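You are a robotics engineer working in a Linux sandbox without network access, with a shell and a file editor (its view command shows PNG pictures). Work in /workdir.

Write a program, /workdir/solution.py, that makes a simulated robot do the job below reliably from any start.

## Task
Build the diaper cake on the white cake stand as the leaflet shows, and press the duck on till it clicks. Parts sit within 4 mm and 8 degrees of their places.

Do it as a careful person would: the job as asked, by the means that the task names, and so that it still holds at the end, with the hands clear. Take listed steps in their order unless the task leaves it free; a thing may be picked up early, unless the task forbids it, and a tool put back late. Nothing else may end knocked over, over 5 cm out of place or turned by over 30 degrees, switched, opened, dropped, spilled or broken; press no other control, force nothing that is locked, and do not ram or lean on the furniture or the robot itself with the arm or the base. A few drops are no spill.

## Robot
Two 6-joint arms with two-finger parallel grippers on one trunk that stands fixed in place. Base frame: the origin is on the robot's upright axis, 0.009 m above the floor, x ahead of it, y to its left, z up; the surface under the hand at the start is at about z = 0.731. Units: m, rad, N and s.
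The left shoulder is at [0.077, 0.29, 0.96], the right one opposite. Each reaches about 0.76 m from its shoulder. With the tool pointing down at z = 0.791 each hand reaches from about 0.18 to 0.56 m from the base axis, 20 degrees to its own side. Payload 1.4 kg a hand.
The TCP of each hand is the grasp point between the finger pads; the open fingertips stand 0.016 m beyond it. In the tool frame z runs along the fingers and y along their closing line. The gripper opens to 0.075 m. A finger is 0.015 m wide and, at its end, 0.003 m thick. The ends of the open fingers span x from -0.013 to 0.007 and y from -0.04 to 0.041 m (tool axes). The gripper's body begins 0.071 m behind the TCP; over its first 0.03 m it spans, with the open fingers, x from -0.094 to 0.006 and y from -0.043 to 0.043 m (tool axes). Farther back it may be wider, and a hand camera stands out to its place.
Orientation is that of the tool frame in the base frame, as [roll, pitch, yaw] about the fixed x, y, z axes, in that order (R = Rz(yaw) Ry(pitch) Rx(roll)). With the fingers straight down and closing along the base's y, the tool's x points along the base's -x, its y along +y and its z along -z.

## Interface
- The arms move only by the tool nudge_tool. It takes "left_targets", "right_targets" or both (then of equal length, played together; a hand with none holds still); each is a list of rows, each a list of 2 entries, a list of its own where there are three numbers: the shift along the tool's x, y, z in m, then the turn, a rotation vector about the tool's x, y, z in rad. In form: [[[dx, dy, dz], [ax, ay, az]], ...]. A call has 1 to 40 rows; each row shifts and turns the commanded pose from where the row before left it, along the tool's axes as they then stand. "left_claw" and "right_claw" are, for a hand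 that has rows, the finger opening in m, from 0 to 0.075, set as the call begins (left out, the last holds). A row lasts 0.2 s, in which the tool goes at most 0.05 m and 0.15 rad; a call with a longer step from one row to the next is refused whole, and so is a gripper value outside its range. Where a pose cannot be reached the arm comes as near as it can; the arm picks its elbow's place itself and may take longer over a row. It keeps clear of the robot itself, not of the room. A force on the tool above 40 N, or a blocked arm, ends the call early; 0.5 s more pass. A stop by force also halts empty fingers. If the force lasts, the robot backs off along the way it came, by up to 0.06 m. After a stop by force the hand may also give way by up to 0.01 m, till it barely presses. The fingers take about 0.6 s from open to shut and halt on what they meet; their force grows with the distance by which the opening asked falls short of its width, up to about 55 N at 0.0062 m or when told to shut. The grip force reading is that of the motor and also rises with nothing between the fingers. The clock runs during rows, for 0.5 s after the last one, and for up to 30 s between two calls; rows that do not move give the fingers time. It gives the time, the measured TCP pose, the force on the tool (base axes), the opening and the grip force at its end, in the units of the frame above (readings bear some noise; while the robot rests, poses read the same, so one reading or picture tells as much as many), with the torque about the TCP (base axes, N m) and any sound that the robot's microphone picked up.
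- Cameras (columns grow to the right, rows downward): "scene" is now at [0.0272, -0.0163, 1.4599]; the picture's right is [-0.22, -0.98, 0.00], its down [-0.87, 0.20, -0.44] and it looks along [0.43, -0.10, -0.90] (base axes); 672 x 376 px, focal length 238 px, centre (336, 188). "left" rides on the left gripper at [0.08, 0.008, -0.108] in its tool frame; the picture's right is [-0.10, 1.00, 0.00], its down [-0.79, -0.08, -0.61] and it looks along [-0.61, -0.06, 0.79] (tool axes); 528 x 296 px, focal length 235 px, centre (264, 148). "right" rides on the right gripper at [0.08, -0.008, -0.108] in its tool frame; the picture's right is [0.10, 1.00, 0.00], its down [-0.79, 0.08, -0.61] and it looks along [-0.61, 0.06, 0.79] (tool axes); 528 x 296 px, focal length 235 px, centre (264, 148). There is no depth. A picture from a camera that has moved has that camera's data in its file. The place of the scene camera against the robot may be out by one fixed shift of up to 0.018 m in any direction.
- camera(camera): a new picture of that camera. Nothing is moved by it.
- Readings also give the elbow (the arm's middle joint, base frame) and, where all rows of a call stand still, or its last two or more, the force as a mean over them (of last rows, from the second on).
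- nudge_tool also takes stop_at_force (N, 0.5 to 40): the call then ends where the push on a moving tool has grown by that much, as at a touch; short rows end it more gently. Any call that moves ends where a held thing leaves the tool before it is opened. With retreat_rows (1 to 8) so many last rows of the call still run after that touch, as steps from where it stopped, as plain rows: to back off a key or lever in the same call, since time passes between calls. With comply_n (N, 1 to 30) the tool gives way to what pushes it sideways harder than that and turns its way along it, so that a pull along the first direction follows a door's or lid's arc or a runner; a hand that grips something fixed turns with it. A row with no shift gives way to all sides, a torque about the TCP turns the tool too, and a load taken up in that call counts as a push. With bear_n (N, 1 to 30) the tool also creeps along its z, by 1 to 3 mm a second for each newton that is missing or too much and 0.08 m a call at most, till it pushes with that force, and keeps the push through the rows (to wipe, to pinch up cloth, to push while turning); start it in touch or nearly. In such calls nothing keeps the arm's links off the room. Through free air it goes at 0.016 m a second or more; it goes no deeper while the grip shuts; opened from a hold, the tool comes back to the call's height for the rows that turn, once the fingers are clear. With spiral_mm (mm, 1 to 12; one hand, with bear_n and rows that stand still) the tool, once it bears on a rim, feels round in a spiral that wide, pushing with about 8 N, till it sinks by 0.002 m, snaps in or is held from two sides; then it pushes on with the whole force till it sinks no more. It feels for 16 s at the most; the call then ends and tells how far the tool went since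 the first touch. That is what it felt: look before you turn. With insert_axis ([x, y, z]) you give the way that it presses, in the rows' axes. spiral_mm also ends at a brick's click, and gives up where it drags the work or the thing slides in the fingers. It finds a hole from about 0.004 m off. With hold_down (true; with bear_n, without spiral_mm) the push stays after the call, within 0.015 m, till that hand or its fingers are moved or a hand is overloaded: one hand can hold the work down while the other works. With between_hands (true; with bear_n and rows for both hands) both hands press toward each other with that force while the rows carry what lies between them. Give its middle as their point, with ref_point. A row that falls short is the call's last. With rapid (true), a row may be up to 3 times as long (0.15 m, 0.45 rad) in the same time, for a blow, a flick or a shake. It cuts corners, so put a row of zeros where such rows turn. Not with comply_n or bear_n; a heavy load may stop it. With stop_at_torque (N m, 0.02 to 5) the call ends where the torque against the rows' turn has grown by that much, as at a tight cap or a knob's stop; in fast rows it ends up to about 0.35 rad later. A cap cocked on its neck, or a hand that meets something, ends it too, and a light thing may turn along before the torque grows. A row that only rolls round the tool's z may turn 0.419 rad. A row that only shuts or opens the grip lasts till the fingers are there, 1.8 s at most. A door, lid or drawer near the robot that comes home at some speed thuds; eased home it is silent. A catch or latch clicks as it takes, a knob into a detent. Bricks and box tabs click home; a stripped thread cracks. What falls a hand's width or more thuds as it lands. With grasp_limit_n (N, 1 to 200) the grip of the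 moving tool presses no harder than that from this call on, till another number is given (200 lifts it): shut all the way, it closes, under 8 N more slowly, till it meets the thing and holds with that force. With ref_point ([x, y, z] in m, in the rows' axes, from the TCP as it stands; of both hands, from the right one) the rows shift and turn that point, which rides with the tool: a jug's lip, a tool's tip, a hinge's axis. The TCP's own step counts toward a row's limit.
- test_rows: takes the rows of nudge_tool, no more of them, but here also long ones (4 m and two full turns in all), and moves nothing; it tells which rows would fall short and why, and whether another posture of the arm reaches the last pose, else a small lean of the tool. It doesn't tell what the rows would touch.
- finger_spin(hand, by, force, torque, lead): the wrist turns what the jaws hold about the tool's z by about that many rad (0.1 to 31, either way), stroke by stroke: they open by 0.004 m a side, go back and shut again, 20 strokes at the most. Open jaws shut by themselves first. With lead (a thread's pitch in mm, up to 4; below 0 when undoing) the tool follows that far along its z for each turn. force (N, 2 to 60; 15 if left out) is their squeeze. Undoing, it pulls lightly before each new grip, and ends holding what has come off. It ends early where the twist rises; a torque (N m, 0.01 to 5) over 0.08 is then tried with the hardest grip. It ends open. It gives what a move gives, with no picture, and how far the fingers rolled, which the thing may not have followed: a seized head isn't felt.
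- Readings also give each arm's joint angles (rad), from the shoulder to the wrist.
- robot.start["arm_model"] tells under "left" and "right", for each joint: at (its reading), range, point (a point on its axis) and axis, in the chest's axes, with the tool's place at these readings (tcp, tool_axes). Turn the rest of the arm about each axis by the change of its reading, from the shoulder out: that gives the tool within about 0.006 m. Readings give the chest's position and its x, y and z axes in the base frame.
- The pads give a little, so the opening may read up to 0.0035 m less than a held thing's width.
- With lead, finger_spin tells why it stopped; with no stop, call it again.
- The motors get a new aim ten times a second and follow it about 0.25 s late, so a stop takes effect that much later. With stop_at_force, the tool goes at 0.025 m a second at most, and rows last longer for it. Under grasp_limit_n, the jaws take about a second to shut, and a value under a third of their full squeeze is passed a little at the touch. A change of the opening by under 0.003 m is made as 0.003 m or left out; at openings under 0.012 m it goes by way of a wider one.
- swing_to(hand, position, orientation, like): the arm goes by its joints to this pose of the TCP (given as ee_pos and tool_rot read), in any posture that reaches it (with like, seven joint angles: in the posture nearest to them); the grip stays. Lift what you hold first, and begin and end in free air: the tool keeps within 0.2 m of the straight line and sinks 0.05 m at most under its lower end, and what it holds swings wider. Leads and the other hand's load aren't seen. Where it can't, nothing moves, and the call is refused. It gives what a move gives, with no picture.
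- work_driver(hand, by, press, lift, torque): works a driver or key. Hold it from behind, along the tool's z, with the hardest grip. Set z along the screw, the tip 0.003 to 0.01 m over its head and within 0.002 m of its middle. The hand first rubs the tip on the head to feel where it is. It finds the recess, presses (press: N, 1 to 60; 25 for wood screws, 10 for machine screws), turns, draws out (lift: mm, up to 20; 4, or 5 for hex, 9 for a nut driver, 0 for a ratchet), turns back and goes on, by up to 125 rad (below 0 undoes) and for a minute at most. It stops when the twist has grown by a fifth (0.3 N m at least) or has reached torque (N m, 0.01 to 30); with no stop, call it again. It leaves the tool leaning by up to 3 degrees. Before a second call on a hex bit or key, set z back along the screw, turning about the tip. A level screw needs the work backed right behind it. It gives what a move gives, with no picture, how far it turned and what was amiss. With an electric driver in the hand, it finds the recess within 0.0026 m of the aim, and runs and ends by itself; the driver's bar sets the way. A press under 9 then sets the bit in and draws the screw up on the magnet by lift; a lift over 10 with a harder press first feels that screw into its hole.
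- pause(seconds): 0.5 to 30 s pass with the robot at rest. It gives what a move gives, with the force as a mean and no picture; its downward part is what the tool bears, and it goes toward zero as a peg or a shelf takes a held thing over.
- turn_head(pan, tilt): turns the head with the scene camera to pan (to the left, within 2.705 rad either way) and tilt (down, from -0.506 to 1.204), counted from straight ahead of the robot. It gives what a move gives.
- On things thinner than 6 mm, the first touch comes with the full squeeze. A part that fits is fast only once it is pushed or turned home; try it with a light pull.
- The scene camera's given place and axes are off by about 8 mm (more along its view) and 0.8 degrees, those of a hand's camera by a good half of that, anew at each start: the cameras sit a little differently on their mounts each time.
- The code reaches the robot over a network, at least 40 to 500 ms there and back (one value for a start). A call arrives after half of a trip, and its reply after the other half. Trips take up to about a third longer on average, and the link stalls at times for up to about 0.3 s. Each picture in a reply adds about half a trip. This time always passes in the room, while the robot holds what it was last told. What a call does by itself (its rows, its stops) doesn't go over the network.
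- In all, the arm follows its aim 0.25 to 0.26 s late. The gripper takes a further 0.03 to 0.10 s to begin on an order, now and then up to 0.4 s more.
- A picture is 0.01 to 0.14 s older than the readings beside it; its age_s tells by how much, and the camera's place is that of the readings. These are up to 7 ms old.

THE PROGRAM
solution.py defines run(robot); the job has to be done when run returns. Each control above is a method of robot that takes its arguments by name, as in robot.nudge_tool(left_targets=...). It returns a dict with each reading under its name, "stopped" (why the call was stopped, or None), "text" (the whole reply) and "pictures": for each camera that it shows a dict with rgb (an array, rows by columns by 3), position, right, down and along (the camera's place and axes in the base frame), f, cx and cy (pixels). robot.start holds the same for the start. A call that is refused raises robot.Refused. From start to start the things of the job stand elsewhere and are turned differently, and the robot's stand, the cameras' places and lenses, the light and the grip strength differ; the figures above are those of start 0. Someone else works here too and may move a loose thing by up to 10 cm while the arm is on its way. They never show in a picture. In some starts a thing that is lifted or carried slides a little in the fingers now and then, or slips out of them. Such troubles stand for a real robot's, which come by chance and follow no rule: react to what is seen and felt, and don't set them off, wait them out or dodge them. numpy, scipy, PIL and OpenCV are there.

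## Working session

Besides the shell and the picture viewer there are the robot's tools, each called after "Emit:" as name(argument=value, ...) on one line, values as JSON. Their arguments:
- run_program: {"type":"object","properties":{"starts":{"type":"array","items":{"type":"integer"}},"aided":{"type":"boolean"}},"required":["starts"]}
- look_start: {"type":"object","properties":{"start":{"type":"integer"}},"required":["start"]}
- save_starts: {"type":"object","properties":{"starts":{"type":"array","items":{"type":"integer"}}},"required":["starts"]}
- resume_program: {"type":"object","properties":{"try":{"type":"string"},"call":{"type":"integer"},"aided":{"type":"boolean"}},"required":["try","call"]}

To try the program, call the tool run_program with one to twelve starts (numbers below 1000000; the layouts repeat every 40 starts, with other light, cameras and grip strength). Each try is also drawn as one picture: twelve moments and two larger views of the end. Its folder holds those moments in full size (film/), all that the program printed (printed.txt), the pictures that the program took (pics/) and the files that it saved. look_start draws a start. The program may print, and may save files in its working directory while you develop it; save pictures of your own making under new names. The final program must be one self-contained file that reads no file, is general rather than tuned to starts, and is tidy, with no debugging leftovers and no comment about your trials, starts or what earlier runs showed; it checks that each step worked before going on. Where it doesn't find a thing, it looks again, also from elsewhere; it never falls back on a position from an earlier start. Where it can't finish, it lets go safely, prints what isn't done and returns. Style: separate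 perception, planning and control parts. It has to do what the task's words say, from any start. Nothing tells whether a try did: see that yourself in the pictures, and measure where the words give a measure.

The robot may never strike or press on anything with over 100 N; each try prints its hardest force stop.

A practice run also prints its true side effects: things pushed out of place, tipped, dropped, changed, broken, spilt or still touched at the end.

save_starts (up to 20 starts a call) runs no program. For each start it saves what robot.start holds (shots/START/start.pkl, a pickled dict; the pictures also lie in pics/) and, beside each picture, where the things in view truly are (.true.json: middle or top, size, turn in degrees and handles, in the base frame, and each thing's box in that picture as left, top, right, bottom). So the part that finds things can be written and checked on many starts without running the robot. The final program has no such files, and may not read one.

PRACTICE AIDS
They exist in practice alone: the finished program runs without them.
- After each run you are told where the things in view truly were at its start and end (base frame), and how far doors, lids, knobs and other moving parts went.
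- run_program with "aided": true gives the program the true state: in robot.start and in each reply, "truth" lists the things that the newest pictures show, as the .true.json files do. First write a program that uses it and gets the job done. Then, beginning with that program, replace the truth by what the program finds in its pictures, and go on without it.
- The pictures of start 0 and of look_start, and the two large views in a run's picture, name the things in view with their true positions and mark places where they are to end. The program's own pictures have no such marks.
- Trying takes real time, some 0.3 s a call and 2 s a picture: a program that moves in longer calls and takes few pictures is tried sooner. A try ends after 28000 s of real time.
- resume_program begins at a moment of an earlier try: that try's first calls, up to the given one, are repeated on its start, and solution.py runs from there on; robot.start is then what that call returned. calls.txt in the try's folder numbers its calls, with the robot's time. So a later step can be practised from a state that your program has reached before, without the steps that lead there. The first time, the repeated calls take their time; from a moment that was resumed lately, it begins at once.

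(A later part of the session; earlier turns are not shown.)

```bash
cd /workdir && cat src/p2_world.py
```

```text
def templates(kind):
    """For each way in which the kind rests on the table, the usual one first: its pose there,
    the yaws to try (counted from the line of sight), groups of points with the colour that they
    show, and groups of points just outside it."""
    whole, near = round_angles(16), np.pi + np.linspace(-1, 1, 7)
    if kind is STAND:
        inside = [(circle(.09, PLATE_TOP, whole[2:-1]), WHITE), (circle(.05, DISC_TOP, near), WHITE),
                  (grid([0], [-.014, 0, .014], [.025, .045]), WOOD)]
        return [(np.eye(4), [0], inside, np.split(circle(.114, PLATE_TOP / 2, whole), 2))]
    if kind in RINGS:
        radius = kind.tubes[-1][1]
        inside = [(np.vstack([circle(radius, z, near) for z in (.016, .03)]), BLUE),
                  (circle(radius - .003, .035, near + np.pi), WHITE)]
        outside = np.vstack([circle(kind.radius + .01, 0, near), circle(radius + .012, kind.height, near + np.pi)])
        return [(np.eye(4), [0], inside, [outside, circle(kind.radius + .01, .01, whole[[4, 5, 11, 12]])])]
    if kind is DUCK:
        inside = [(grid([-.015, 0, .015], [0], [.031]), YELLOW), (grid([.008, .016], [0], [.054]), YELLOW)]
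        profile = np.array([[x, 0, z] for x, z in ((.025, .002), (-.025, .002), (0, -.016), (.042, .03),
                                                   (-.044, .025), (-.016, .064), (.014, .078))])
        socket = (grid([-.006, 0, .006], [0], [.004]), BLUE)
        return ([(rest, round_angles(24), inside + [socket], [profile, profile])
                 for rest in (DUCK_LYING, mirrored(DUCK_LYING))]
                + [(np.eye(4), round_angles(24), inside, np.split(circle(.045, .03, whole), 2))])
    colour = kind.tubes[0][4]
    upright = (np.eye(4), [0], [(np.vstack([circle(.018, z, near[1::2]) for z in (.01, .022)]), colour),
                                (np.vstack([grid([0], [-.013, .013], [.066, .08]), [[.013, 0, .083]]]), colour)],
               [np.vstack([grid([0], [y], [0, .03, .06, .08]), [[.02, y * .7, .085], [.03, 0, .085]]])
                for y in (-.028, .028)] + [circle(.03, 0, near[::3])])
    lying = (ROLL_LYING, np.arange(-90, 90, 15) * DEG,
             [(grid([0], [-.012, .012], [z, z + .022]), colour) for z in (.008, .055)],
             [grid([0], [y], [.01, .042, .075]) for y in (-.036, .036)]
             + [grid([0], [-.014, .014], [z]) for z in (-.024, .109)])
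    return [upright, lying]


def detect(view, kind, template, spots, known):
    """The best (score, pose) of the template on the table near these spots, with the pixels of the
    known shapes left out."""
    rest, yaws, inside, outside = template
    usable = (view.hidden == 0) & ~covered(view, known)

    def likeness(poses, points, colour, unseen):
        row, column = view.index(view.project(carry(poses, points)))
        return np.where(usable[row, column], view.colours[row, column, colour], unseen).mean(1)

    def scores(places):
        poses = shift(*places[:, :2].T) @ turn(Z, heading(places[:, :2] - view.eye[:2]) + places[:, 2]) @ rest
        within = [likeness(poses, points, colour, .25) for points, colour in inside]
        around = [.25 + .75 * likeness(poses, points, WOOD, .7) - .25 * likeness(poses, points, inside[0][1], 0)
                  for points in outside]
        return np.prod(within, 0) * np.sqrt(np.prod(np.maximum(around, 0), 0)), poses

    def explained(pose):
        """How much of its colours a pose accounts for, less what it wrongly covers."""
        in_sight, area, matching, _ = presence(view, (kind, pose), known)
        return area * in_sight * (matching - .5)

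    if len(yaws) > 1:
        row, column = view.index(view.project(np.c_[spots, np.full(len(spots), ROLL_RADIUS)]))
        spots = spots[usable[row, column] & (view.colours[row, column, inside[0][1]] > .5)]
    if not len(spots):
        return 0.0, np.eye(4)
    places = np.c_[np.repeat(spots, len(yaws), 0), np.tile(yaws, len(spots))]
    places = places[np.argsort(-scores(places)[0])[:30]]
    fine = grid(np.linspace(-.004, .004, 5), np.linspace(-.004, .004, 5), [0])
    total, poses = scores((places[:, None] + fine).reshape(-1, 3))
    tops = total.reshape(len(places), -1).argmax(1) + len(fine) * np.arange(len(places))
    rivals = []
    for top in tops[total[tops] >= (.55 if len(yaws) > 1 else 1) * total.max()]:
        alike = (abs(total - total[top]) <= .07 * total[top]) & (length((poses - poses[top]).reshape(-1, 16)) < .01)
        rivals.append(shift(*poses[alike, :3, 3].mean(0) - poses[top, :3, 3]) @ poses[top])
    return total.max(), max(rivals, key=explained)


def covered(view, shapes):
    """Which pixels the shapes cover, each taken as its convex pieces."""
    mask = np.zeros(view.hidden.shape, np.uint8)
    for kind, pose in shapes:
        clouds = [np.vstack([circle(outer, z, round_angles(24)) for z in (bottom, top)])
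                  for _, outer, bottom, top, _ in kind.tubes]
        ball = grid(*[[-1, -.35, .35, 1]] * 3)
        clouds += [carry(frame, ball / length(ball)[:, None] * half) for frame, half, _ in kind.eggs]
        for cloud in clouds:
            if view.depth(carry(pose, cloud)).min() > .02:
                cv2.fillConvexPoly(mask, cv2.convexHull(np.rint(view.project(carry(pose, cloud))).astype(np.int32)), 1)
    return cv2.dilate(mask, np.ones((3, 3), np.uint8)) > 0


class Room:
    """The table and all that is not a part, as the scene camera sees them."""
    CELL = 0.01
    LOW, HIGH = np.array([-.2, -1, 0]), np.array([1.1, 1, .7])
    CLUTTER_HEIGHT = 0.28

    def __init__(self, view):
        self.view = view
        self.wood = cv2.morphologyEx((view.colours[..., WOOD] > .6).astype(np.uint8), cv2.MORPH_OPEN, np.ones((3, 3)))
        _, labels, stats, _ = cv2.connectedComponentsWithStats(self.wood)
        large = (labels > 0) & (stats[labels, cv2.CC_STAT_AREA] > 1500)
        hull = cv2.fillConvexPoly(np.zeros_like(self.wood), cv2.convexHull(np.argwhere(large)[:, ::-1].astype(np.int32)), 1)
        self.axes = [np.arange(low, high, self.CELL) for low, high in zip(self.LOW, self.HIGH)]
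        self.floor = grid(*self.axes[:2], [0]).reshape(len(self.axes[X]), -1, 3)
        self.table = hull[view.index(view.project(self.floor))] > 0
        self.table &= (abs(view.project(self.floor) - view.centre) < view.centre).all(-1)
        self.spots = self.floor[self.table][:, :2]
        self.bare, self.field, self.free = self.table, None, None

    def map_clutter(self, shapes):
        """Takes whatever on the table is neither wood nor a part to be as tall as the view allows."""
        view = self.view
        strange = (self.wood == 0) & (view.hidden == 0) & ~ndimage.binary_dilation(covered(view, shapes), iterations=2)
        strange = ndimage.binary_closing(ndimage.binary_opening(strange, np.ones((5, 5))), np.ones((9, 9)))
        cells = grid(*self.axes).reshape(self.floor.shape[:2] + (-1, 3))
        solid = np.logical_and.accumulate(strange[view.index(view.project(cells))], 2)
        x, y, z = np.moveaxis(cells, -1, 0)
        solid &= self.table[..., None] & (z < self.CLUTTER_HEIGHT)
        solid |= (x < .145) & (abs(y) < .47) & (z < .89 - TABLE_HEIGHT)  # the robot's shelf
        solid |= np.hypot(x + .02, y) < .1  # its mast
        self.field = ndimage.distance_transform_edt(~solid, self.CELL).astype(np.float32) - self.CELL / 2
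        seen = view.shows(view.project(self.floor))
        self.bare = self.table & ~solid[..., 0]
        self.free = ndimage.distance_transform_edt(self.bare & seen, self.CELL)[self.table]

    def cells(self, points):
        cell = np.rint((points - self.LOW) / self.CELL).clip(0, [len(axis) - 1 for axis in self.axes]).astype(int)
        return cell[..., X], cell[..., Y], cell[..., Z]

    def distance(self, points):
        return self.field[self.cells(points)]

    def shows_table(self, eye, rays):
        """Which rays end on the bare table, rather than on the pale wall, floor or leaflet."""
        return self.bare[self.cells(eye - rays * eye[Z] / np.minimum(rays[:, Z:], -1e-3))[:2]]


class World:
    """What is known about the arms and the parts, and the looking that keeps it up to date."""

    def __init__(self, robot):
        self.robot, self.belief = robot, Belief()
        self.arms = {side: ArmModel(self.belief, side) for side in SIDES}
        self.head_slot = self.belief.new_slot(all_ways(.012, .012))
        self.belief.loosen([self.head_slot] + [arm.shoulder_slot for arm in self.arms.values()], [0, 0, .007, 0, 0, 0])
        self.inventory = [Part(self.belief, kind) for kind in KINDS for _ in range(kind.count)]
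        self.stand, self.room = self.inventory[0], None
        self.balances = {name: np.zeros(2) for name in ('scene', *SIDES)}
        self.read(robot.start)
        for side, arm in self.arms.items():
            tool = arm.nominal_shoulder @ link_frames(arm.joints)[6]
            arm.mount = inverse(tool) @ View(robot.start['pictures'][side], side, self.balances[side]).pose

    def read(self, reply):
        for side, arm in self.arms.items():
            tool = make_pose(reply[side + '_ee_pos'], Rotation.from_euler('xyz', reply[side + '_tool_rot']))
            joints = solve_joints(inverse(arm.nominal_shoulder) @ shift(z=-TABLE_HEIGHT) @ tool)
            self.belief.loosen([arm.offset_slot], .0012 * np.sqrt(abs(joints - arm.joints)))
            arm.joints, arm.gap = joints, reply[side + '_finger_gap']

    @property
    def parts(self):
        return [part for part in self.inventory if part.anchor is not None]

    @property
    def missing(self):
        return [part for part in self.inventory if part.anchor is None]

    def of(self, kind):
        return [part for part in self.parts if part.kind is kind]

    def shapes(self, without=()):
        return [(part.kind, part.pose) for part in self.parts if part not in without]

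    def camera(self, view):
        """The true pose of the view's camera, and how the belief moves it."""
        if view.name in self.arms:
            arm = self.arms[view.name]
            return arm.tool @ arm.mount, arm.effect()
        pose = displaced(view.told_pose, self.belief.mean[self.head_slot])
        return pose, self.belief.effect(self.head_slot, pose[:3, 3])

    def picture(self, name):
        view = View(self.robot.camera(camera=name)['pictures'][name], name, self.balances[name], self.room)
        view.pose = self.camera(view)[0]
        view.hide([piece + [0, 0, 0, .0003 if arm.side == name else .002 if arm.calibrated else .012]
                   for arm in self.arms.values() for piece in arm.pieces()[:3 if arm.side == name else None]])
        return view

    def fit(self, view, limit=18):
        return fit_outlines(self.belief, view, lambda: self.camera(view), self.parts, limit)

    def gone(self, view):
        """The parts in whose place the view shows bare table."""
        shapes = self.shapes()
        signs = [presence(view, shape, shapes) for shape in shapes]
        return [part for part, (in_sight, _, _, bare) in zip(self.parts, signs)
                if in_sight > .25 and bare > .38 and part.holder is None]

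    def adopt(self, part, pose):
        part.put(pose)
        part.loosen(2.5 * part.doubt)

    def bears_out(self, view, part, pose):
        """The share of the part's outline that a close view shows near this pose."""
        before = self.belief.state
        self.adopt(part, pose)
        edges, share = self.fit(view, 10)[part]
        self.belief.state = before
        view.pose = self.camera(view)[0]
        part.lose()
        return share * (edges > 30)

    def search(self, view):
        """Forgets the parts that are gone from their places, and looks for all that are missing.
        Returns the spots that deserve a closer look, the likeliest first."""
        for part in self.gone(view):
            part.lose()
        for part in self.missing:
            if part.kind is not DUCK:
                score, pose = detect(view, part.kind, templates(part.kind)[0], self.room.spots, self.shapes())
                if score > .55:
                    self.adopt(part, pose)
        hunches = []
        for part in self.missing:
            known = self.shapes()
            for _ in range(3):
                found = [detect(view, part.kind, each, self.room.spots, known) for each in templates(part.kind)]
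                shares = [view.name != 'scene' and score > .2 and self.bears_out(view, part, pose) for score, pose in found]
                if max(shares) > .65:
                    self.adopt(part, found[np.argmax(shares)][1])
                    break
                score, pose = max(found, key=lambda each: each[0])
                known.append((part.kind, pose))
                hunches.append((score + found[0][0], part, pose[:2] @ [0, 0, part.kind.height / 2, 1]))
        if self.parts:
            self.fit(view, 3 if view.name == 'scene' else 10)
        self.room.map_clutter(self.shapes())
        spots = []
        for score, part, spot in sorted(hunches, key=lambda hunch: -hunch[0]):
            if score > .1 and part in self.missing and all(length(spot - other) > .06 for other in spots):
                spots.append(spot)
        return spots

    def survey(self):
        """Takes stock of the table with the scene camera. The arms should be out of its way."""
        view = self.picture('scene')
        self.room = view.room = Room(view)
        return self.search(view)

    def loosen_cake(self, whole, each=0.0):
        """Allows for the stand having slid with all that is on it, and for its rolls having shifted."""
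        seated = [part for part in self.parts if part.seat]
        self.belief.loosen([part.slot for part in [self.stand] + seated], on_table(whole))
        for part in seated:
            part.loosen(on_table(each))

    def look(self, name, suspect=None, doubt=None):
        """Corrects the belief by a new picture. The suspect part may have been moved or have slid in
        the fingers; that is believed if the picture then fits clearly better."""
        view = self.picture(name)
        if name in self.arms and not self.arms[name].calibrated:
            turning, cov = self.arms[name].effect()[3:], self.belief.cov
            gain = cov @ turning.T @ np.linalg.inv(turning @ cov @ turning.T + np.eye(3) * .01 ** 2)
            self.belief.mean += gain @ view.pose[:3, :3] @ rough_turn(view, self.shapes())
            self.arms[name].calibrated = True
        prior = self.belief.state
        view.support = self.fit(view)
        doubts = [(self.parts, self.arms[name].offset_slot, np.full(6, .008), .85, 30)] if name in self.arms else []
        if suspect:
            spread = suspect.doubt if doubt is None else doubt
            doubts += [([suspect], suspect.slot, spread, .85, 36), ([suspect], suspect.slot, 2.5 * spread, .6, 70)]
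        for witnesses, slot, spread, enough, limit in doubts:
            share = borne_out(view.support, witnesses)[1]
            if share < enough:
                best, self.belief.state = self.belief.state, prior
                self.belief.loosen([slot], spread)
                loosened, support = self.belief.state, self.fit(view, limit)
                edges, new_share = borne_out(support, witnesses)
                if edges >= 15 and new_share > max(share + (.15 if witnesses == [suspect] else .1), .45):
                    view.support, prior = support, loosened
                else:
                    self.belief.state = best
        view.pose = self.camera(view)[0]
        return view
```

```bash
cd /workdir && cat src/p3_plan.py
```

```text
# ======================================================================================
# Planning: clearances, paths, viewpoints, grasps and the order of moves
# ======================================================================================

TURNS = round_angles(36)  # the ways round in which grasps and set-downs are tried
TRAVEL_MARGIN = 0.022
TRAVEL_FLOOR = 0.088  # no loose thing on the table is taller


def park_joints(side):
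    return np.array([1.05 * SIDES[side], -.4, 1.9, 1.1, 0, 0])


def part_balls(kind):
    """A carried part as balls in its own frame."""
    if kind in RINGS:
        rim = np.vstack([circle(kind.radius - .006, z, round_angles(24)) for z in (.008, .036)])
        floor = np.vstack([circle(radius, .008, round_angles(12)) for radius in (.02, .038)])
        centres = np.vstack([rim, floor])
        return np.c_[centres, np.full(len(centres), .01)]
    if kind is DUCK:
        return np.array([[0, 0, .011, .016], [0, 0, .038, .033]])
    return ball_row((0, 0, .017), (0, 0, .068), .023, 4)


class Space:
    """The room that one arm has, as things stand."""

    def __init__(self, world, model, without=(), with_other_arm=False, with_load=False):
        self.model, self.room = model, world.room
        self.shapes = [(part.kind, part.pose) for part in world.parts
                       if part not in without and part.holder is not model]
        self.other = np.zeros((0, 4))
        if with_other_arm:
            self.other = coarse_balls(next(arm for arm in world.arms.values() if arm is not model))
        self.load = [np.c_[carry(part.local, balls[:, :3]), balls[:, 3]] for part in world.parts
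                     if with_load and part.holder is model for balls in [part_balls(part.kind)]]

    def balls(self, joints, gap):
        hand = np.vstack(hand_pieces(self.model.gap if gap is None else gap))
        hand[:, 3] += np.interp(hand[:, Z], (-.07, -.005), (.003, 0))  # less sure away from the tips
        groups = [(6, np.vstack([hand] + self.load))] + list(LINK_BALLS.items())
        frames = self.model.frames(joints).astype(np.float32)
        return (np.hstack([carry(frames[:, i], balls[:, :3].astype(np.float32)) for i, balls in groups]),
                np.concatenate([balls[:, 3] for _, balls in groups]).astype(np.float32))

    def clearance(self, joints, gap=None, floor=0.0, enough=0.04):
        """The least distance between the arm and anything else, for each row of joint angles."""
        if len(joints) > 1500:
            return np.concatenate([self.clearance(half, gap, floor, enough) for half in np.array_split(joints, 2)])
        centres, radii = self.balls(joints, gap)
        least = np.minimum((np.minimum(centres[..., Z] - floor, self.room.distance(centres) - .004) - radii).min(1), enough)
        low, high = (centres - radii[:, None]).min(1), (centres + radii[:, None]).max(1)
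        for kind, pose in self.shapes:
            corners = carry(pose, grid([-1, 1], [-1, 1], [0, 1]) * [kind.radius, kind.radius, kind.height])
            near = np.flatnonzero((np.maximum(corners.min(0) - high, low - corners.max(0)) < least[:, None]).all(1))
            if len(near):
                local = carry(inverse(pose).astype(np.float32), centres[near])
                least[near] = np.minimum(least[near], (kind.distance(local) - radii).min(1))
        for ball in self.other.astype(np.float32):
            near = np.flatnonzero((np.maximum(ball[:3] - high, low - ball[:3]) < least[:, None] + ball[3]).all(1))
            if len(near):
                least[near] = np.minimum(least[near], (length(centres[near] - ball[:3]) - radii).min(1) - ball[3])
        return np.where(joint_room(joints) > -.04, least, -1)

    def way_out(self, joints):
        """Short straight moves from a tight place to where the arm can travel."""
        steps = np.vstack([[0, 0, .03], circle(.018, .026, round_angles(8)), circle(.022, .004, round_angles(8))])
        path = [joints]
        for _ in range(8):
            here, above_floor = (self.clearance(path[-1][None], floor=floor)[0] for floor in (0, TRAVEL_FLOOR))
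            if above_floor >= TRAVEL_MARGIN:
                break
            ends = self.model.solve(shift(*steps.T) @ self.model.frames(path[-1])[6])
            middles, clear = self.clearance((ends + path[-1]) / 2), self.clearance(ends)
            safe = (joint_room(ends) > 0) & (np.minimum(middles, clear) > min(here - .0007, .012))
            if not safe.any():
                break
            gain = clear + 2 * self.clearance(ends, floor=TRAVEL_FLOOR) + .3 * steps[:, Z]
            path.append(ends[np.where(safe, gain, -9).argmax()])
        return path

    def path(self, goal):
        """Corners of a free path from where the arm is to the goal, or None."""
        if self.clearance(goal[None])[0] < -.002:
            return None
        first, last = self.way_out(self.model.joints), self.way_out(goal)
        ends = np.array([first[-1], last[-1]])
        floor = min(TRAVEL_FLOOR, min(self.clearance(ends, floor=1.0)) + 1.0 - TRAVEL_MARGIN)
        margin = min(TRAVEL_MARGIN, min(self.clearance(ends, floor=floor))) - .003
        if margin < .002:
            return None

        def free(a, b):
            count = int(abs(a - b) @ [.6, .6, .45, .3, .2, .1] / .02) + 2
            return self.clearance(np.linspace(a, b, count), floor=floor, enough=.03).min() >= margin

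        if free(*ends):
            return first[1:] + last[::-1]
        random = np.random.default_rng(0)
        mix = random.dirichlet([1, 1, .6], 240) @ np.vstack([ends, np.r_[ends[:, 0].mean(), -.3, 1.4, 1, 0, 0]])
        nodes = mix + random.normal(size=mix.shape) * random.uniform(.05, .45, (len(mix), 1))
        nodes = np.vstack([ends, nodes[(joint_room(nodes) > .05) & (self.clearance(nodes, floor=floor) > .03)]])
        costs = length((nodes[:, None] - nodes) * [1, 1, .8, .5, .4, .25]) + .1
        costs[0, 1] = costs[1, 0] = 0
        checked = set()
        for _ in range(400):
            before = csgraph.dijkstra(costs, indices=1, return_predecessors=True)[1]
            if before[0] < 0:
                break
            route = [0]
            while route[-1] != 1:
                route.append(before[route[-1]])
            for a, b in zip(route, route[1:]):
                if (a, b) not in checked and not free(nodes[a], nodes[b]):
                    costs[a, b] = costs[b, a] = 0
                    break
                checked.add((a, b))
            else:
                return first[1:] + list(nodes[route[1:-1]]) + last[::-1]
        return None

    def rate(self, tools, gap, tightest=0.001):
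        """The cost of passing through the tool poses along the first axis; infinite if it can't be."""
        joints = self.model.solve(tools)
        room = joint_room(joints).min(0)
        able = room > .015
        clear = np.full(room.shape, -1.0)
        clear[able] = 0.012
        for stage in joints[::-1]:
            if able.any():
                clear[able] = np.minimum(clear[able], self.clearance(stage[able], gap, enough=.012))
                able &= clear > tightest
        cost = (2 * np.exp(-np.maximum(room, 0) / .12) + 4 * np.exp(-np.maximum(clear - tightest, 0) / .003)
                + .12 * np.sum(joints[-1][..., 4:] ** 2, -1)
                + sum(3 * np.exp(-(length(joints[-1] - setback) / .3) ** 2) for setback in self.model.setbacks))
        return np.where(able, cost, np.inf)


def coarse_balls(model, joints=None):
    """An arm as a few large balls in the world."""
    frames = model.frames(model.joints if joints is None else joints)
    hand = np.array([[-.01, -.03, -.01, .034], [-.01, .03, -.01, .034], [-.02, 0, -.065, .07],
                     [-.06, 0, -.08, .062], [.07, 0, -.118, .036], [-.044, 0, -.165, .055]])
    return np.vstack([np.c_[carry(frames[i], balls[:, :3]), balls[:, 3] + .012]
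                      for i, balls in [(6, hand)] + list(LINK_BALLS.items())])


def viewpoints(world, model, target, side=None, height=50 * DEG, distance=0.24, work=()):
    """Joint angles, best first, from which the hand camera sees the target point. side is the wanted
    compass direction from the target; work, tool poses of the other arm to see past and keep off."""
    target = np.asarray(target)
    compass, slope, far, aside, over = grid(round_angles(24), np.arange(3, 90, 12) * DEG, np.arange(.17, .5, .05),
                                            [-.4, 0, .4], [.1, .3]).T
    eyes = target + circle(far * np.cos(slope), far * np.sin(slope), compass)
    level = np.arctan2(-model.mount[X, Z], model.mount[Z, Z])
    tools = (shift(*eyes.T) @ pointing(compass + np.pi + aside / np.maximum(np.cos(slope), .3), np.pi / 2 - slope + over - level)
             @ shift(*-model.mount[:3, 3]))
    joints = model.solve(tools)
    cost = (((slope - height) / .4) ** 2 + (np.log(far / distance) / .35) ** 2 + abs(aside) * np.where(over < .2, 8, 2.5)
            + np.exp(-joint_room(joints) / .15) + .12 * length(joints - model.joints))
    if side is not None:
        cost += (wrap(compass - side) / .5) ** 2
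    order = np.flatnonzero(joint_room(joints) > .04)
    space = Space(world, model, with_load=True)
    worker = next(arm for arm in world.arms.values() if arm is not model)
    for tool in work:
        space.other = np.vstack([space.other, coarse_balls(worker, worker.solve(tool))])
        balls, sights = np.vstack(worker.pieces(worker.solve(tool))), (eyes[order] - target) / far[order, None]
        along = np.clip(sights @ (balls[:, :3] - target).T, .005, far[order, None])
        beside = length(target + along[..., None] * sights[:, None] - balls[:, :3]) - balls[:, 3]
        cost[order] += 6 * np.clip(1 - beside / (.008 + .12 * along), 0, 1).max(1)
    order = order[np.argsort(cost[order])]
    for batch in np.array_split(order, len(order) // 100 + 1):
        yield from joints[batch][space.clearance(joints[batch], WIDE_OPEN, TRAVEL_FLOOR) > .03]


def bite(pitch, depth):
    """Tool pose, from the top of an upright thing, with the fingertips that far down it and centred."""
    corners = np.array([[.0072, 0, -.055], [.0072, 0, .014], [.0045, 0, .016], [-.009, 0, .0134], [-.057, 0, -.044]])
    rim = carry(pointing(0, pitch), np.vstack([np.linspace(a, b, 80) for a, b in zip(corners, corners[1:])]))
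    height = -depth - rim[:, Z].min()
    sunk = rim[rim[:, Z] + height < 0, X]
    return shift(-(sunk.min() + sunk.max()) / 2, 0, height) @ pointing(0, pitch)


def pinch(pitch):
    """Tool pose that has the middle of the pads at the origin."""
    return pointing(0, pitch) @ shift(.003, 0, -.007)


class Grip:
    """The grasps of a kind of part: tool poses in its frame and their costs, by family and way round."""

    def __init__(self, families, ways, width, opening, force, held):
        self.tools = turn(Z, TURNS) @ np.array([tool for tool, _ in families])[:, None]
        self.costs = np.array([cost for _, cost in families])[:, None] + np.where(ways, 0, np.inf)
        self.width, self.opening, self.force = width, opening, force
        self.held = held  # the least and the most that the opening reads with the part held


def make_grip(kind):
    if kind in ROLLS:
        families = [(shift(z=kind.height) @ tool, cost + .6 * pitch ** 2) for pitch in np.array([0, 15, 30, 45, 57, 68]) * DEG
                    for tool, cost in ((shift(z=-.013) @ pinch(pitch), 0), (bite(pitch, .013), 1))]
        return Grip(families, TURNS >= 0, 2 * ROLL_RADIUS, .068, 15, (.025, .047))
    if kind in RINGS:
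        families = [(shift(kind.tubes[-1][0] - .0014, 0, kind.height - .013) @ turn(Z, way) @ pinch(pitch), pitch ** 2)
                    for pitch in np.array([0, 15, 30, 42, 52, 60]) * DEG for way in (-90 * DEG, 90 * DEG)]
        return Grip(families, abs(wrap(TURNS - BOW)) * kind.radius > .045, .005, .03, 25, (.001, .014))
    # The duck is held by chest and rump, with the finger's edge just under its tail.
    under_tail = {-150: .001, -135: .002, -120: .001, -105: 0, -90: 0, -75: 0, -60: .001, 70: -.011, 80: -.0095, 90: -.008,
                  100: -.0065, 110: -.0055, 120: -.005, 130: -.0045, 140: -.0045, 150: -.004, 160: -.004}
    families = [(shift(z=.03) @ turn(Z, -90 * DEG) @ pointing(0, pitch * DEG) @ shift(-contact, 0, -.0065),
                 (abs(contact + .003) / .0065) ** 4) for pitch, contact in under_tail.items()]
    # Held by head and socket, it can only be turned round on the table.
    families += [(inverse(DUCK_LYING) @ shift(.008, -.001, .016) @ turn(Z, way) @ pinch(pitch), 2)
                 for pitch in np.array([0, 20, 35, 42, 48]) * DEG for way in np.array([-5, 10, 25, 175, 190, 205]) * DEG]
    return Grip(families + [(mirrored(tool), cost) for tool, cost in families], TURNS == 0, .066, WIDE_OPEN, 20, (.03, .072))


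def resting(part):
    """How a part is set down on the table."""
    if part.kind is not DUCK:
        return np.eye(4)
    left_side_up = (-part.local[Z, Y] if part.holder else part.pose[Z, Y]) > -.2
    return DUCK_LYING if left_side_up else mirrored(DUCK_LYING)


GRIPS = {kind: make_grip(kind) for kind in KINDS if kind is not STAND}
SET_DOWN_COST = 6
ALLOWED_SHIFT, ALLOWED_TURN = 0.004, 8 * DEG
DUCK_SEAT = 0.2002  # where the duck rests on the peg; it clicks home a millimetre lower
DROPS = (0.001, 0.004, 0.008, 0.015)  # how far above its seat a roll may be let go where the fingers lack room


class Seat:
    """A place for a part, on the table or in the stand's frame, and the way into it."""

    def __init__(self, kind, pose, approach=(0, 0, .04), hover=0.012, stand=None, precision=0.004):
        self.kind, self.local, self.stand = kind, pose, stand
        self.approach, self.hover, self.precision = np.array(approach), hover, precision

    @property
    def pose(self):
        return self.local if self.stand is None else self.stand.pose @ self.local

    def misfit(self, part):
        """How far the part is from here, as a share of what the task allows."""
        off = inverse(self.pose) @ part.pose
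        angle = np.arccos(min(off[Z, Z], 1)) if self.kind in ROLLS else length(rotation_vector(off))
        middle = np.array([[0, 0, self.kind.height / 2]])
        return max(length(carry(off, middle) - middle)[0] / ALLOWED_SHIFT, angle / ALLOWED_TURN)

    def rate(self, space, tools, tightest=0.001):
        """The cost of setting a part down here with these tool poses in its frame, by height of release."""
        drops = DROPS if self.kind in ROLLS and self.stand else DROPS[:1]
        gap, hover = GRIPS[self.kind].width + .006, np.array([0, 0, self.hover])
        way_in = [shift(*offset) @ self.pose @ tools for offset in (self.approach, (self.approach + hover) / 2, hover, hover / 2)]
        above = space.rate(np.array(way_in if self.stand else way_in[:1]), gap, tightest)
        costs = np.full((len(drops),) + above.shape, np.inf)
        able = np.isfinite(above)
        for cost, drop in zip(costs, drops):
            down = space.rate((shift(z=drop) @ self.pose @ tools[able])[None], gap, tightest)
            cost[able] = np.maximum(above[able], down) + 300 * (drop - DROPS[0])
        return costs

    def grasp_costs(self, space):
        """The cost of setting a part down here, for each of its kind's grasps."""
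        costs = self.rate(space, GRIPS[self.kind].tools).min(0)
        return np.broadcast_to(costs.min(1, keepdims=True), costs.shape) if self.kind in ROLLS else costs


def cake_seats(stand, phase):
    """The leaflet's places, step by step, with the whole cake turned by phase on the round stand."""
    def on_axis(kind, z, hover):
        return [Seat(kind, shift(z=z) @ turn(Z, phase), (0, 0, PEG_TOP + .022 - z), hover, stand, .0006)]

    def in_ring(kind, z, radius, first):
        return [Seat(kind, shift(*circle(radius, z, angle)), circle(.02, .06, angle), .053, stand, .001)
                for angle in phase + first + round_angles(kind.count)]

    tier = DISC_TOP + ROLL_HEIGHT
    return {BAND: on_axis(BAND, PLATE_TOP, .016), DIAPER: in_ring(DIAPER, DISC_TOP, .0502, 90 * DEG),
            TIER: on_axis(TIER, tier, PEG_TOP + .005 - tier), TERRY: in_ring(TERRY, tier + TIER_FLOOR, .031, 45 * DEG),
            DUCK: on_axis(DUCK, DUCK_SEAT, PEG_TOP + .005 - DUCK_SEAT)}


def ring_order(world, seats):
    """The cost and the best order of the free seats of a ring of rolls: neighbours hinder the fingers."""
    kind, count, foot = seats[0].kind, len(seats), shift(*seats[0].stand.pose[:3, 3])
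    wall = (BAND, foot @ shift(z=PLATE_TOP)) if kind is DIAPER else (TIER, foot @ shift(z=DISC_TOP + ROLL_HEIGHT))
    loose = np.array([part.middle for part in world.of(kind) if not part.seat] or [world.stand.middle])
    free = [i for i in range(count) if all(part.seat is not seats[i] for part in world.parts)]

    @functools.lru_cache(None)
    def cost(i, neighbours):
        costs = []
        for model in world.arms.values():
            space = Space(world, model)
            space.shapes = [(STAND, foot), wall] + [(kind, seats[j].pose) for j in neighbours]
            beyond = np.mean(length(loose - model.shoulder[:3, 3]) > .68)
            costs.append((seats[i].grasp_costs(space) + GRIPS[kind].costs).min() + SET_DOWN_COST * beyond ** 3)
        return min(costs + [100])

    def total(order):
        return sum(cost(i, tuple(j % count for j in (i - 1, i + 1) if j % count not in order[n:]))
                   for n, i in enumerate(order))

    return min((total(order), order) for order in itertools.permutations(free))


def pre_grasp(tools):
    """Where the open hand waits and looks before it goes to these grasps."""
    return shift(z=.04) @ tools @ shift(z=-.018)


def opening_for(part):
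    grip = GRIPS[part.kind]
    return min(grip.opening, grip.width + .009) if part.seat else grip.opening


BLADE = np.array([.0072, 0, -.002])  # the point on the shut fingers' edge that presses the duck
PRESSES = (shift(-.0115, 0, .0456) @ turn(Z, np.add.outer([-90, 90], np.arange(-20, 21, 10)).ravel() * DEG)
           @ pointing(0, np.array([[84], [90], [96]]) * DEG) @ shift(*-BLADE)).reshape(-1, 4, 4)


def plan_press(world, pose):
    """The cost, the arm and the tool pose in the duck's frame for pressing on the duck's back."""
    tools = pose @ PRESSES
    costs = np.array([Space(world, model, without=world.of(DUCK)).rate(np.array([shift(z=.035) @ tools, tools]), 0, .002)
                      for model in world.arms.values()]) + 10 * PRESSES[:, X, Z] ** 2 + 30 * PRESSES[:, Z, Z] ** 2
    arm, best = np.unravel_index(costs.argmin(), costs.shape)
    return costs.min(), list(world.arms)[arm], PRESSES[best]


class Transfers:
    """The ways to bring a part to a seat, if need be by setting it down and taking it anew."""

    def __init__(self, world, part, without=()):
        self.world, self.part, self.grip = world, part, GRIPS[part.kind]
        self.spaces = [Space(world, model, without=[part, *without]) for model in world.arms.values()]
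        tools = part.pose @ self.grip.tools
        self.take = np.array([space.rate(np.array([pre_grasp(tools), tools]), opening_for(part), .0015)
                              for space in self.spaces]) + self.grip.costs + 20 * tools[..., Z, Y] ** 2

    def free_spots(self):
        """Places on the table, spread over the arms' easy reach, with room for the part."""
        room, kind = self.world.room, self.part.kind
        clear = room.free - .01
        for other, pose in self.spaces[0].shapes:
            middle = (pose @ shift(z=other.height / 2))[:2, 3]
            clear = np.minimum(clear, length(room.spots - middle) - (other.radius if pose[Z, Z] > .9 else other.size))
        spots, clear = room.spots[clear > kind.radius + .025], clear[clear > kind.radius + .025]
        chosen = [] if self.part.seat or self.part.holder else [self.part.middle[:2]]
        for wish in grid([.27, .38, .49], [0, -.12, .12, -.25, .25, -.4, .4]) if len(spots) else []:
            spot = spots[np.argmin(length(spots - wish) - 2 * np.minimum(clear - kind.radius, .07))]
            if all(length(spot - other) > .05 for other in chosen):
                chosen.append(spot)
        return chosen

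    def stops(self):
        """Seats on the table, and what each grasp of each arm costs there."""
        kind, rest, seats, costs = self.part.kind, resting(self.part), [], []
        for spot in self.free_spots():
            flat = Seat(kind, shift(*spot))
            tools = turn(Z, TURNS) @ rest @ self.grip.tools[:, :1]
            table = np.array([np.maximum(flat.rate(space, tools)[0],
                                         space.rate(flat.pose @ np.array([pre_grasp(tools), tools]), self.grip.opening, .003))
                              for space in self.spaces])
            for k, yaw in enumerate([0] if kind in ROLLS else TURNS):
                seats.append(Seat(kind, flat.pose @ turn(Z, yaw) @ rest))
                costs.append(table.min(-1, keepdims=True) if kind in ROLLS else np.roll(table, -k, -1))
        return seats, np.array(costs)

    def plan(self, seat, directly=False):
        """The whole cost of the best way to the seat, and its first move: arm, grasp and seat."""
        leave = np.array([seat.grasp_costs(space) for space in self.spaces])
        targets = np.full(leave.shape, seat)
        if not directly and (self.take + leave).min() > self.take.min() + leave.min() + SET_DOWN_COST:
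            seats, stops = self.stops
            for _ in range(3 if seats else 0):
                onward = stops + (stops + self.grip.costs + leave).min((1, 2, 3), keepdims=True) + SET_DOWN_COST
                targets = np.where(onward.min(0) < leave, np.array(seats)[onward.argmin(0)], targets)
                leave = np.minimum(leave, onward.min(0))
        best = np.unravel_index((self.take + leave).argmin(), leave.shape)
        return (self.take + leave)[best], self.spaces[best[0]].model.side, self.grip.tools[best[1:]], targets[best]
```

```bash
cd /workdir && cat src/p4_control.py; cat dbg.py e7.py build.py ed.py
```

```text
# ======================================================================================
# Control: friction makes each joint trail its aim, so the aim leads by what was last needed.
# ======================================================================================

class Arm:
    PLAY = np.array([.004, .012, .011, .008, .007, .006])
    STIFFNESS = np.array([80, 80, 80, 11, 10, 10])  # N m per rad
    ROW_SHIFT, ROW_TURN, MOST_ROWS = 0.048, 0.145, 32

    def __init__(self, world, side):
        self.world, self.side, self.model = world, side, world.arms[side]
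        self.aim, self.wanted = self.model.joints.copy(), self.model.joints.copy()
        self.way = np.ones(6, int)  # the way that each joint was last driven
        self.moved = np.zeros(6, bool)  # the joints that the last move drove
        self.lead = np.array([0 * self.PLAY, self.PLAY, -self.PLAY])  # by way, then by joint
        self.reply = world.robot.start

    @staticmethod
    def steps(path):
        tools = link_frames(np.asarray(path))[:, 6]
        moves = inverse(tools[:-1]) @ tools[1:]
        return np.stack([moves[:, :3, 3], rotation_vector(moves)], 1)

    def row_counts(self, path):
        return (length(self.steps(path)) / [self.ROW_SHIFT, self.ROW_TURN]).max(1)

    def send(self, aims, claw=None, rest=0, **options):
        """Drives the aim through these joint angles. Tells whether the call ran to its end."""
        path = [self.aim]
        for aim in aims:
            count = int(1.1 * self.row_counts([path[-1], aim])[0]) + 1
            path += list(np.linspace(path[-1], aim, count + 1)[1:])
        path += [path[-1]] * rest
        if claw is not None:
            options[self.side + '_claw'] = float(np.clip(claw, 0, WIDE_OPEN))
        for first in range(0, len(path) - 1, self.MOST_ROWS):
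            stretch = path[first:first + self.MOST_ROWS + 1]
            options[self.side + '_targets'] = self.steps(stretch).round(7).tolist()
            self.reply = self.world.robot.nudge_tool(**options)
            self.world.read(self.reply)
            self.aim = stretch[-1]
            if self.reply['stopped'] or any('out of reach' in key for key in self.reply):
                self.aim = self.wanted = self.model.joints.copy()
                return False
        return True

    def drive(self, path, free=True, **options):
        """Takes the joints through these angles, one row each. In free air it learns the leads."""
        aims, turning_point = [], self.model.joints
        moved = np.zeros(6, bool)
        for joints in path:
            going = abs(joints - turning_point) > .003
            self.way = np.where(going, np.sign(joints - turning_point), self.way).astype(int)
            turning_point, moved = np.where(going, joints, turning_point), moved | going
            aims.append(np.where(moved, joints + self.lead[self.way, range(6)], self.aim))
        self.wanted, self.moved = np.array(path[-1]), moved
        done = self.send(np.clip(aims, JOINT_LOW - .005, JOINT_HIGH + .005), **options)
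        self.model.slack = self.way.astype(float)
        if done and free:
            self.learn()
        return done

    def learn(self):
        self.lead[self.way, range(6)] += .6 * self.moved * np.clip(self.wanted - self.model.joints, -.02, .02)

    def follow(self, corners, pace=1.0, **options):
        """Goes along straight lines in joint space, easing in and out."""
        corners = np.vstack([self.model.joints, corners])
        dense = np.vstack([corners[:1]] + [np.linspace(a, b, 9)[1:] for a, b in zip(corners, corners[1:])])
        covered_rows = np.r_[0, np.cumsum(self.row_counts(dense) + 1e-9)]
        count = int(covered_rows[-1] / (.8 * pace)) + 3
        speeds = np.minimum(np.minimum(np.arange(count), np.arange(count)[::-1]) + .7, 2.5)
        marks = np.cumsum(speeds) / speeds.sum() * covered_rows[-1]
        return self.drive(np.transpose([np.interp(marks, covered_rows, column) for column in dense.T]), **options)

    @property
    def load(self):
        return next((part for part in self.world.parts if part.holder is self.model), None)

    def check(self, done):
        why = self.reply['stopped'] or 'out of reach'
        for part in self.world.parts:
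            if part.holder and ('left the tool' in why or part.holder.gap < GRIPS[part.kind].held[0]):
                part.lose()
                raise Slipped(f'the {part.kind.name} has slipped out of the fingers')
        if not done:
            raise self.setback(f'the {self.side} arm did not get there: {why}')

    def setback(self, why):
        """A failure, whose posture later plans will avoid."""
        self.model.setbacks.append(self.model.joints)
        return Failed(why)

    def travel(self, goal, **options):
        """Goes to these joint angles, clear of everything. Tells whether there was a way."""
        path = Space(self.world, self.model, with_other_arm=True, with_load=True).path(goal)
        if path is not None:
            self.check(self.follow(path, .7 if self.load else 1, **options))
        return path is not None

    def park(self):
        goal = park_joints(self.side)
        if abs(goal - self.model.joints).max() > .1 and not self.travel(goal):
            raise Failed(f'the {self.side} arm finds no way back')

    def glide(self, tool, step=0.007, **options):
        """Moves the tool along a straight line to this pose."""
        start = self.model.tool
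        move = np.r_[tool[:3, 3] - start[:3, 3], rotation_vector(tool @ inverse(start))]
        count = int(max(length(move[:3]), .12 * length(move[3:])) / step) + 1
        tools = np.array([displaced(start, share * move) for share in np.linspace(0, 1, count + 1)[1:]])
        self.check(self.drive(self.model.solve(tools, self.way_between(start, tool)), **options))

    def way_between(self, start, end):
        change = self.model.solve(end) - self.model.solve(start)
        return np.where(abs(change) > .003, np.sign(change), self.way)

    def miss(self, tool, point=(0, 0, 0)):
        """How far a point that rides with the tool is from where this tool pose would have it."""
        return ((self.model.tool - tool) @ np.r_[point, 1])[:3]

    def settle(self, tool, tolerance, point=(0, 0, 0), upright_weight=0.5, tries=8):
        """Runs up to the pose, each joint the way it turns for going down, till the tool is there."""
        way = self.way_between(tool, shift(z=-.03) @ tool)
        joints = self.model.solve(tool, way)
        for attempt in range(tries):
            near = length(self.miss(tool, point) * [1, 1, upright_weight]) < tolerance * (1 + .1 * attempt)
            if near and (self.way == way)[1:4].all():
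                break
            self.check(self.drive([joints - back * way * self.PLAY for back in (1, 1, .6, .25, 0)]))

    def lower(self, tool, depth):
        """Goes straight down from this pose in ever shorter stages, until something holds the tool up.
        Tells how far above the end it has stayed."""
        for left in (.085, .06, .036, .018, .008, .003, 0):
            if left < depth - .004 or not left:
                goal = shift(z=left - depth) @ tool
                self.glide(goal, min(.005, .0015 + left / 8), free=False)
                if self.miss(goal)[Z] > .005:
                    break
                if left:
                    self.learn()
        return self.miss(shift(z=-depth) @ tool)[Z]

    def feel_round(self):
        """Circles ever wider with a light push down. Tells whether the tool has sunk."""
        start = self.model.tool
        for radius in (.0012, .002, .0028, .0036, .0045):
            spiral = circle(radius * np.minimum(np.arange(1, 15) / 3, 1), -.007, np.arange(14) * 30 * DEG)
            self.check(self.drive(self.model.solve(shift(*np.vstack([spiral, [0, 0, -.007]]).T) @ start), free=False))
            if self.miss(start)[Z] < -.0035:
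                return True
        return False

    def push_down(self, point, forces):
        """Presses a point of the tool straight down, harder and harder, and eases off again: each
        joint is wound up like a spring by its share of the load. Tells whether a click was heard."""
        frames, relaxed = self.model.frames(self.model.joints), self.aim
        axes = frames[range(6), :3, JOINT_AXES]
        wind_up = -np.cross(axes, carry(frames[6], point[None]) - frames[:6, :3, 3])[:, Z] / self.STIFFNESS
        for force in forces:
            done = self.send(np.linspace(self.aim, relaxed + force * wind_up, 5)[1:], rest=2)
            clicked = any(sound in (self.reply.get('heard') or '') for sound in ('click', 'snap'))
            if clicked or not done or length(self.miss(frames[6], point)) > .012:
                break
        self.check(self.send(np.linspace(self.aim, relaxed, 9)[1:], rest=1))
        return clicked

    def grip(self, opening, force=200):
        self.check(self.send([], claw=opening, rest=1, grasp_limit_n=force))
import pickle, time, traceback
np.set_printoptions(precision=1, suppress=True, linewidth=200)
REC = None
def say(*a):
    with open('trace.txt', 'a') as f: print(len(REC.log), *a, file=f)
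class Recorder:
    def __init__(self, robot):
        global REC; REC = self
        self.r = robot; self.start = robot.start; self.Refused = robot.Refused; self.log = []; self.looks = []; self.truth = robot.start.get('truth') or []; self.t0 = time.time()
    def __getattr__(self, name):
        def call(**kw):
            out = getattr(self.r, name)(**kw)
            self.log.append((name, kw, {k: v for k, v in out.items() if k != 'pictures'}))
            if name == 'camera': self.truth = out.get('truth') or []
            else:
                odd = {k: v for k, v in out.items() if v and not k.startswith(('left_', 'right_', 'chest', 'head')) and 'joints allow' not in k and k not in ('time', 'text', 'truth', 'pictures')}
                if odd: say('   !!', odd)
            return out
        return call
    def save(self):
        pickle.dump((self.log, self.looks), open('log.pkl', 'wb'))
def versus(w, p):
    """estimate minus truth, both counted from the stand (mm)"""
    T = [t for t in REC.truth if t['name'] == p.kind.name]; S = [t for t in REC.truth if t['name'] == 'cake stand']
    if S: REC.stand = S[0]
    if p.anchor is None or not T or not w.of(STAND) or 'stand' not in vars(REC): return ''
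    mine = p.middle - w.of(STAND)[0].pose[:3, 3]
    bow = lambda t: circle({BAND: .003, TIER: .001}.get(p.kind, 0), 0, t['yaw'] * DEG + BOW)
    d = [mine - (np.array(t['centre']) - bow(t) - REC.stand['centre'] + [0, 0, .105]) for t in T]; i = int(np.argmin(length(np.array(d))))
    return f"est-true {d[i] * 1e3} true yaw {T[i]['yaw']} tilt {T[i]['tilt']}"
def state(w, p):
    if not w.of(STAND): return ''
    P = p.pose
    return f"{p.kind.name[:6]} at {(p.middle - w.of(STAND)[0].pose[:3, 3]) * 1e3} yaw {heading(P[:3, 0]) / DEG:.0f} tilt {np.arccos(min(1, P[2, 2])) / DEG:.1f} {versus(w, p)}"
def hook(cls, name, before=None, after=None):
    f = getattr(cls, name)
    def g(self, *a, **k):
        if before: before(self, *a, **k)
        out = f(self, *a, **k)
        if after: after(self, out, *a, **k)
        return out
    setattr(cls, name, g)
FOCUS = [None]
def _fit(w, sup, view, *a, **k):
    REC.looks.append((len(REC.log), view.name, view.pose, np.packbits(view.hidden > 0), [(p.kind.name, p.pose) for p in w.parts], REC.truth))
    p = FOCUS[0]; n = sum(a for a, b in sup.values())
    say('  look', view.name, f'all {n} {sum(a * b for a, b in sup.values()) / max(n, 1):.2f}', f'part {sup[p][0]} {sup[p][1]:.2f} ' + state(w, p) if p in sup else '')
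hook(World, 'look', after=lambda w, v, *a, **k: _fit(w, v.support, v))
hook(World, 'search', after=lambda w, o, v: _fit(w, {}, v))
hook(World, 'gone', after=lambda w, out, v: out and say('  GONE', [(p.kind.name, p.middle.round(2).tolist(), np.round(presence(v, (p.kind, p.pose), w.shapes()), 2).tolist()) for p in out]))
def _pick(b, arm, part, grasp, *a, **k):
    FOCUS[0] = part; t = part.pose @ grasp
    say('PICK', arm.side, part.kind.name, (part.middle * 1e3).round(), f'pitch {np.arccos(-t[2, 2]) / DEG:.0f} q {arm.model.solve(t)} t={time.time() - REC.t0:.0f} cpu={time.process_time():.0f}')
hook(Builder, 'pick', before=_pick)
hook(Builder, 'place', before=lambda b, arm, part, seat, *a, **k: say('PLACE', 'cake' if seat.stand else 'table', seat.local[:3, 3] * 1e3, f'yaw {heading(seat.local[:3, 0]) / DEG:.0f}'))
hook(Arm, 'glide', after=lambda a, o, tool, *x, **k: say('  glide miss', a.miss(tool) * 1e3, f'z {tool[2, 3] * 1e3:.0f} F', a.reply[a.side + '_contact_force']))
hook(Arm, 'settle', after=lambda a, o, tool, tol, point=(0, 0, 0), *x, **k: say('  settle miss', a.miss(tool, point) * 1e3))
hook(Arm, 'grip', after=lambda a, o, *x, **k: say('  grip', x, a.model.gap, a.reply[a.side + '_grip_force']))

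def is_start(robot, *ns):
    return any(np.allclose(robot.start['left_ee_pos'], STARTS[n], atol=.002) for n in ns)
STARTS = {0: [0.307, 0.1274, 0.9614], 1: [0.3026, 0.1376, 0.9666], 2: [0.3509, 0.178, 0.9632], 3: [0.3135, 0.1035, 0.9729], 4: [0.2886, 0.4181, 0.9773], 5: [0.3081, 0.2437, 0.9685], 6: [0.2879, 0.4307, 0.9701], 7: [0.3322, 0.2762, 1.0135], 8: [0.3037, 0.1369, 0.9677], 9: [0.2924, 0.4145, 0.9806], 10: [0.2771, 0.4424, 1.009], 11: [0.285, 0.1733, 0.9989], 12: [0.2827, 0.4364, 0.9729], 13: [0.3094, 0.1296, 1.0093], 14: [0.2848, 0.2748, 1.0123], 15: [0.2708, 0.4468, 0.97], 16: [0.3001, 0.1568, 1.0289], 17: [0.2801, 0.3952, 1.0083], 18: [0.2553, 0.0965, 1.0135], 19: [0.2843, 0.4319, 1.0102], 20: [0.3254, 0.2233, 0.972], 21: [0.3207, 0.0874, 0.9637], 22: [0.3239, 0.2233, 1.004], 23: [0.3266, 0.2247, 1.0005], 24: [0.1979, 0.5214, 0.9652], 25: [0.3225, 0.2254, 1.0025], 26: [0.3553, 0.2547, 0.9686], 27: [0.3538, 0.2511, 0.9629], 28: [0.3291, 0.218, 0.975], 29: [0.2672, 0.0659, 0.9772], 30: [0.2785, 0.4409, 1.0092], 31: [0.3212, 0.2299, 0.9664], 32: [0.3369, 0.252, 0.9645], 33: [0.3465, 0.1894, 0.9623], 34: [0.2968, 0.1505, 0.9689], 35: [0.264, 0.4669, 1.0064], 36: [0.2951, 0.4074, 0.9601], 37: [0.3246, 0.2234, 0.986], 38: [0.3341, 0.2078, 0.973], 39: [0.3052, 0.1323, 0.9696]}
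_init = Failed.__init__
Failed.__init__ = lambda s, *a: (say('FAILED', *a), _init(s, *a))[1]
hook(Builder, 'find_bow', after=lambda b, o, ring: say('BOW', ring.oriented, state(b.world, ring)))
hook(Builder, 'release', after=lambda b, o, arm, part, seat, c: say('RELEASED', f'misfit {seat.misfit(part):.2f}', state(b.world, part)))
MOST_SETBACKS = 6
def run(robot):
    robot = Recorder(robot)
    try: Builder(robot).build()
    except Exception: print(traceback.format_exc()[-400:])
    robot.camera(camera='scene')
    robot.save()
"""build.py [debug file ...]: concatenates src/p*.py (+ debug parts) into solution.py; always writes core.py"""
import sys,glob
code=''.join(open(f).read() for f in sorted(glob.glob('/workdir/src/p*.py')))
open('/workdir/core.py','w').write(code)
if len(sys.argv)>1:
    open('/workdir/solution.py','w').write(code+''.join('\n\n'+open(f).read() for f in sys.argv[1:] if f!='final'))
def sub(f, old, new):
    f='/workdir/src/'+[n for n in __import__('os').listdir('/workdir/src') if n.startswith(f)][0] if len(f)==2 else f
    s=open(f).read()
    assert s.count(old)==1,(f,s.count(old),old[:60])
    open(f,'w').write(s.replace(old,new))
def between(f, a, b, new):
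    f='/workdir/src/'+[n for n in __import__('os').listdir('/workdir/src') if n.startswith(f)][0] if len(f)==2 else f
    s=open(f).read()
    assert s.count(a)==1,(f,s.count(a),a)
    i=s.index(a); j=s.index(b,i) if b else len(s)
    open(f,'w').write(s[:i]+new+s[j:])
```

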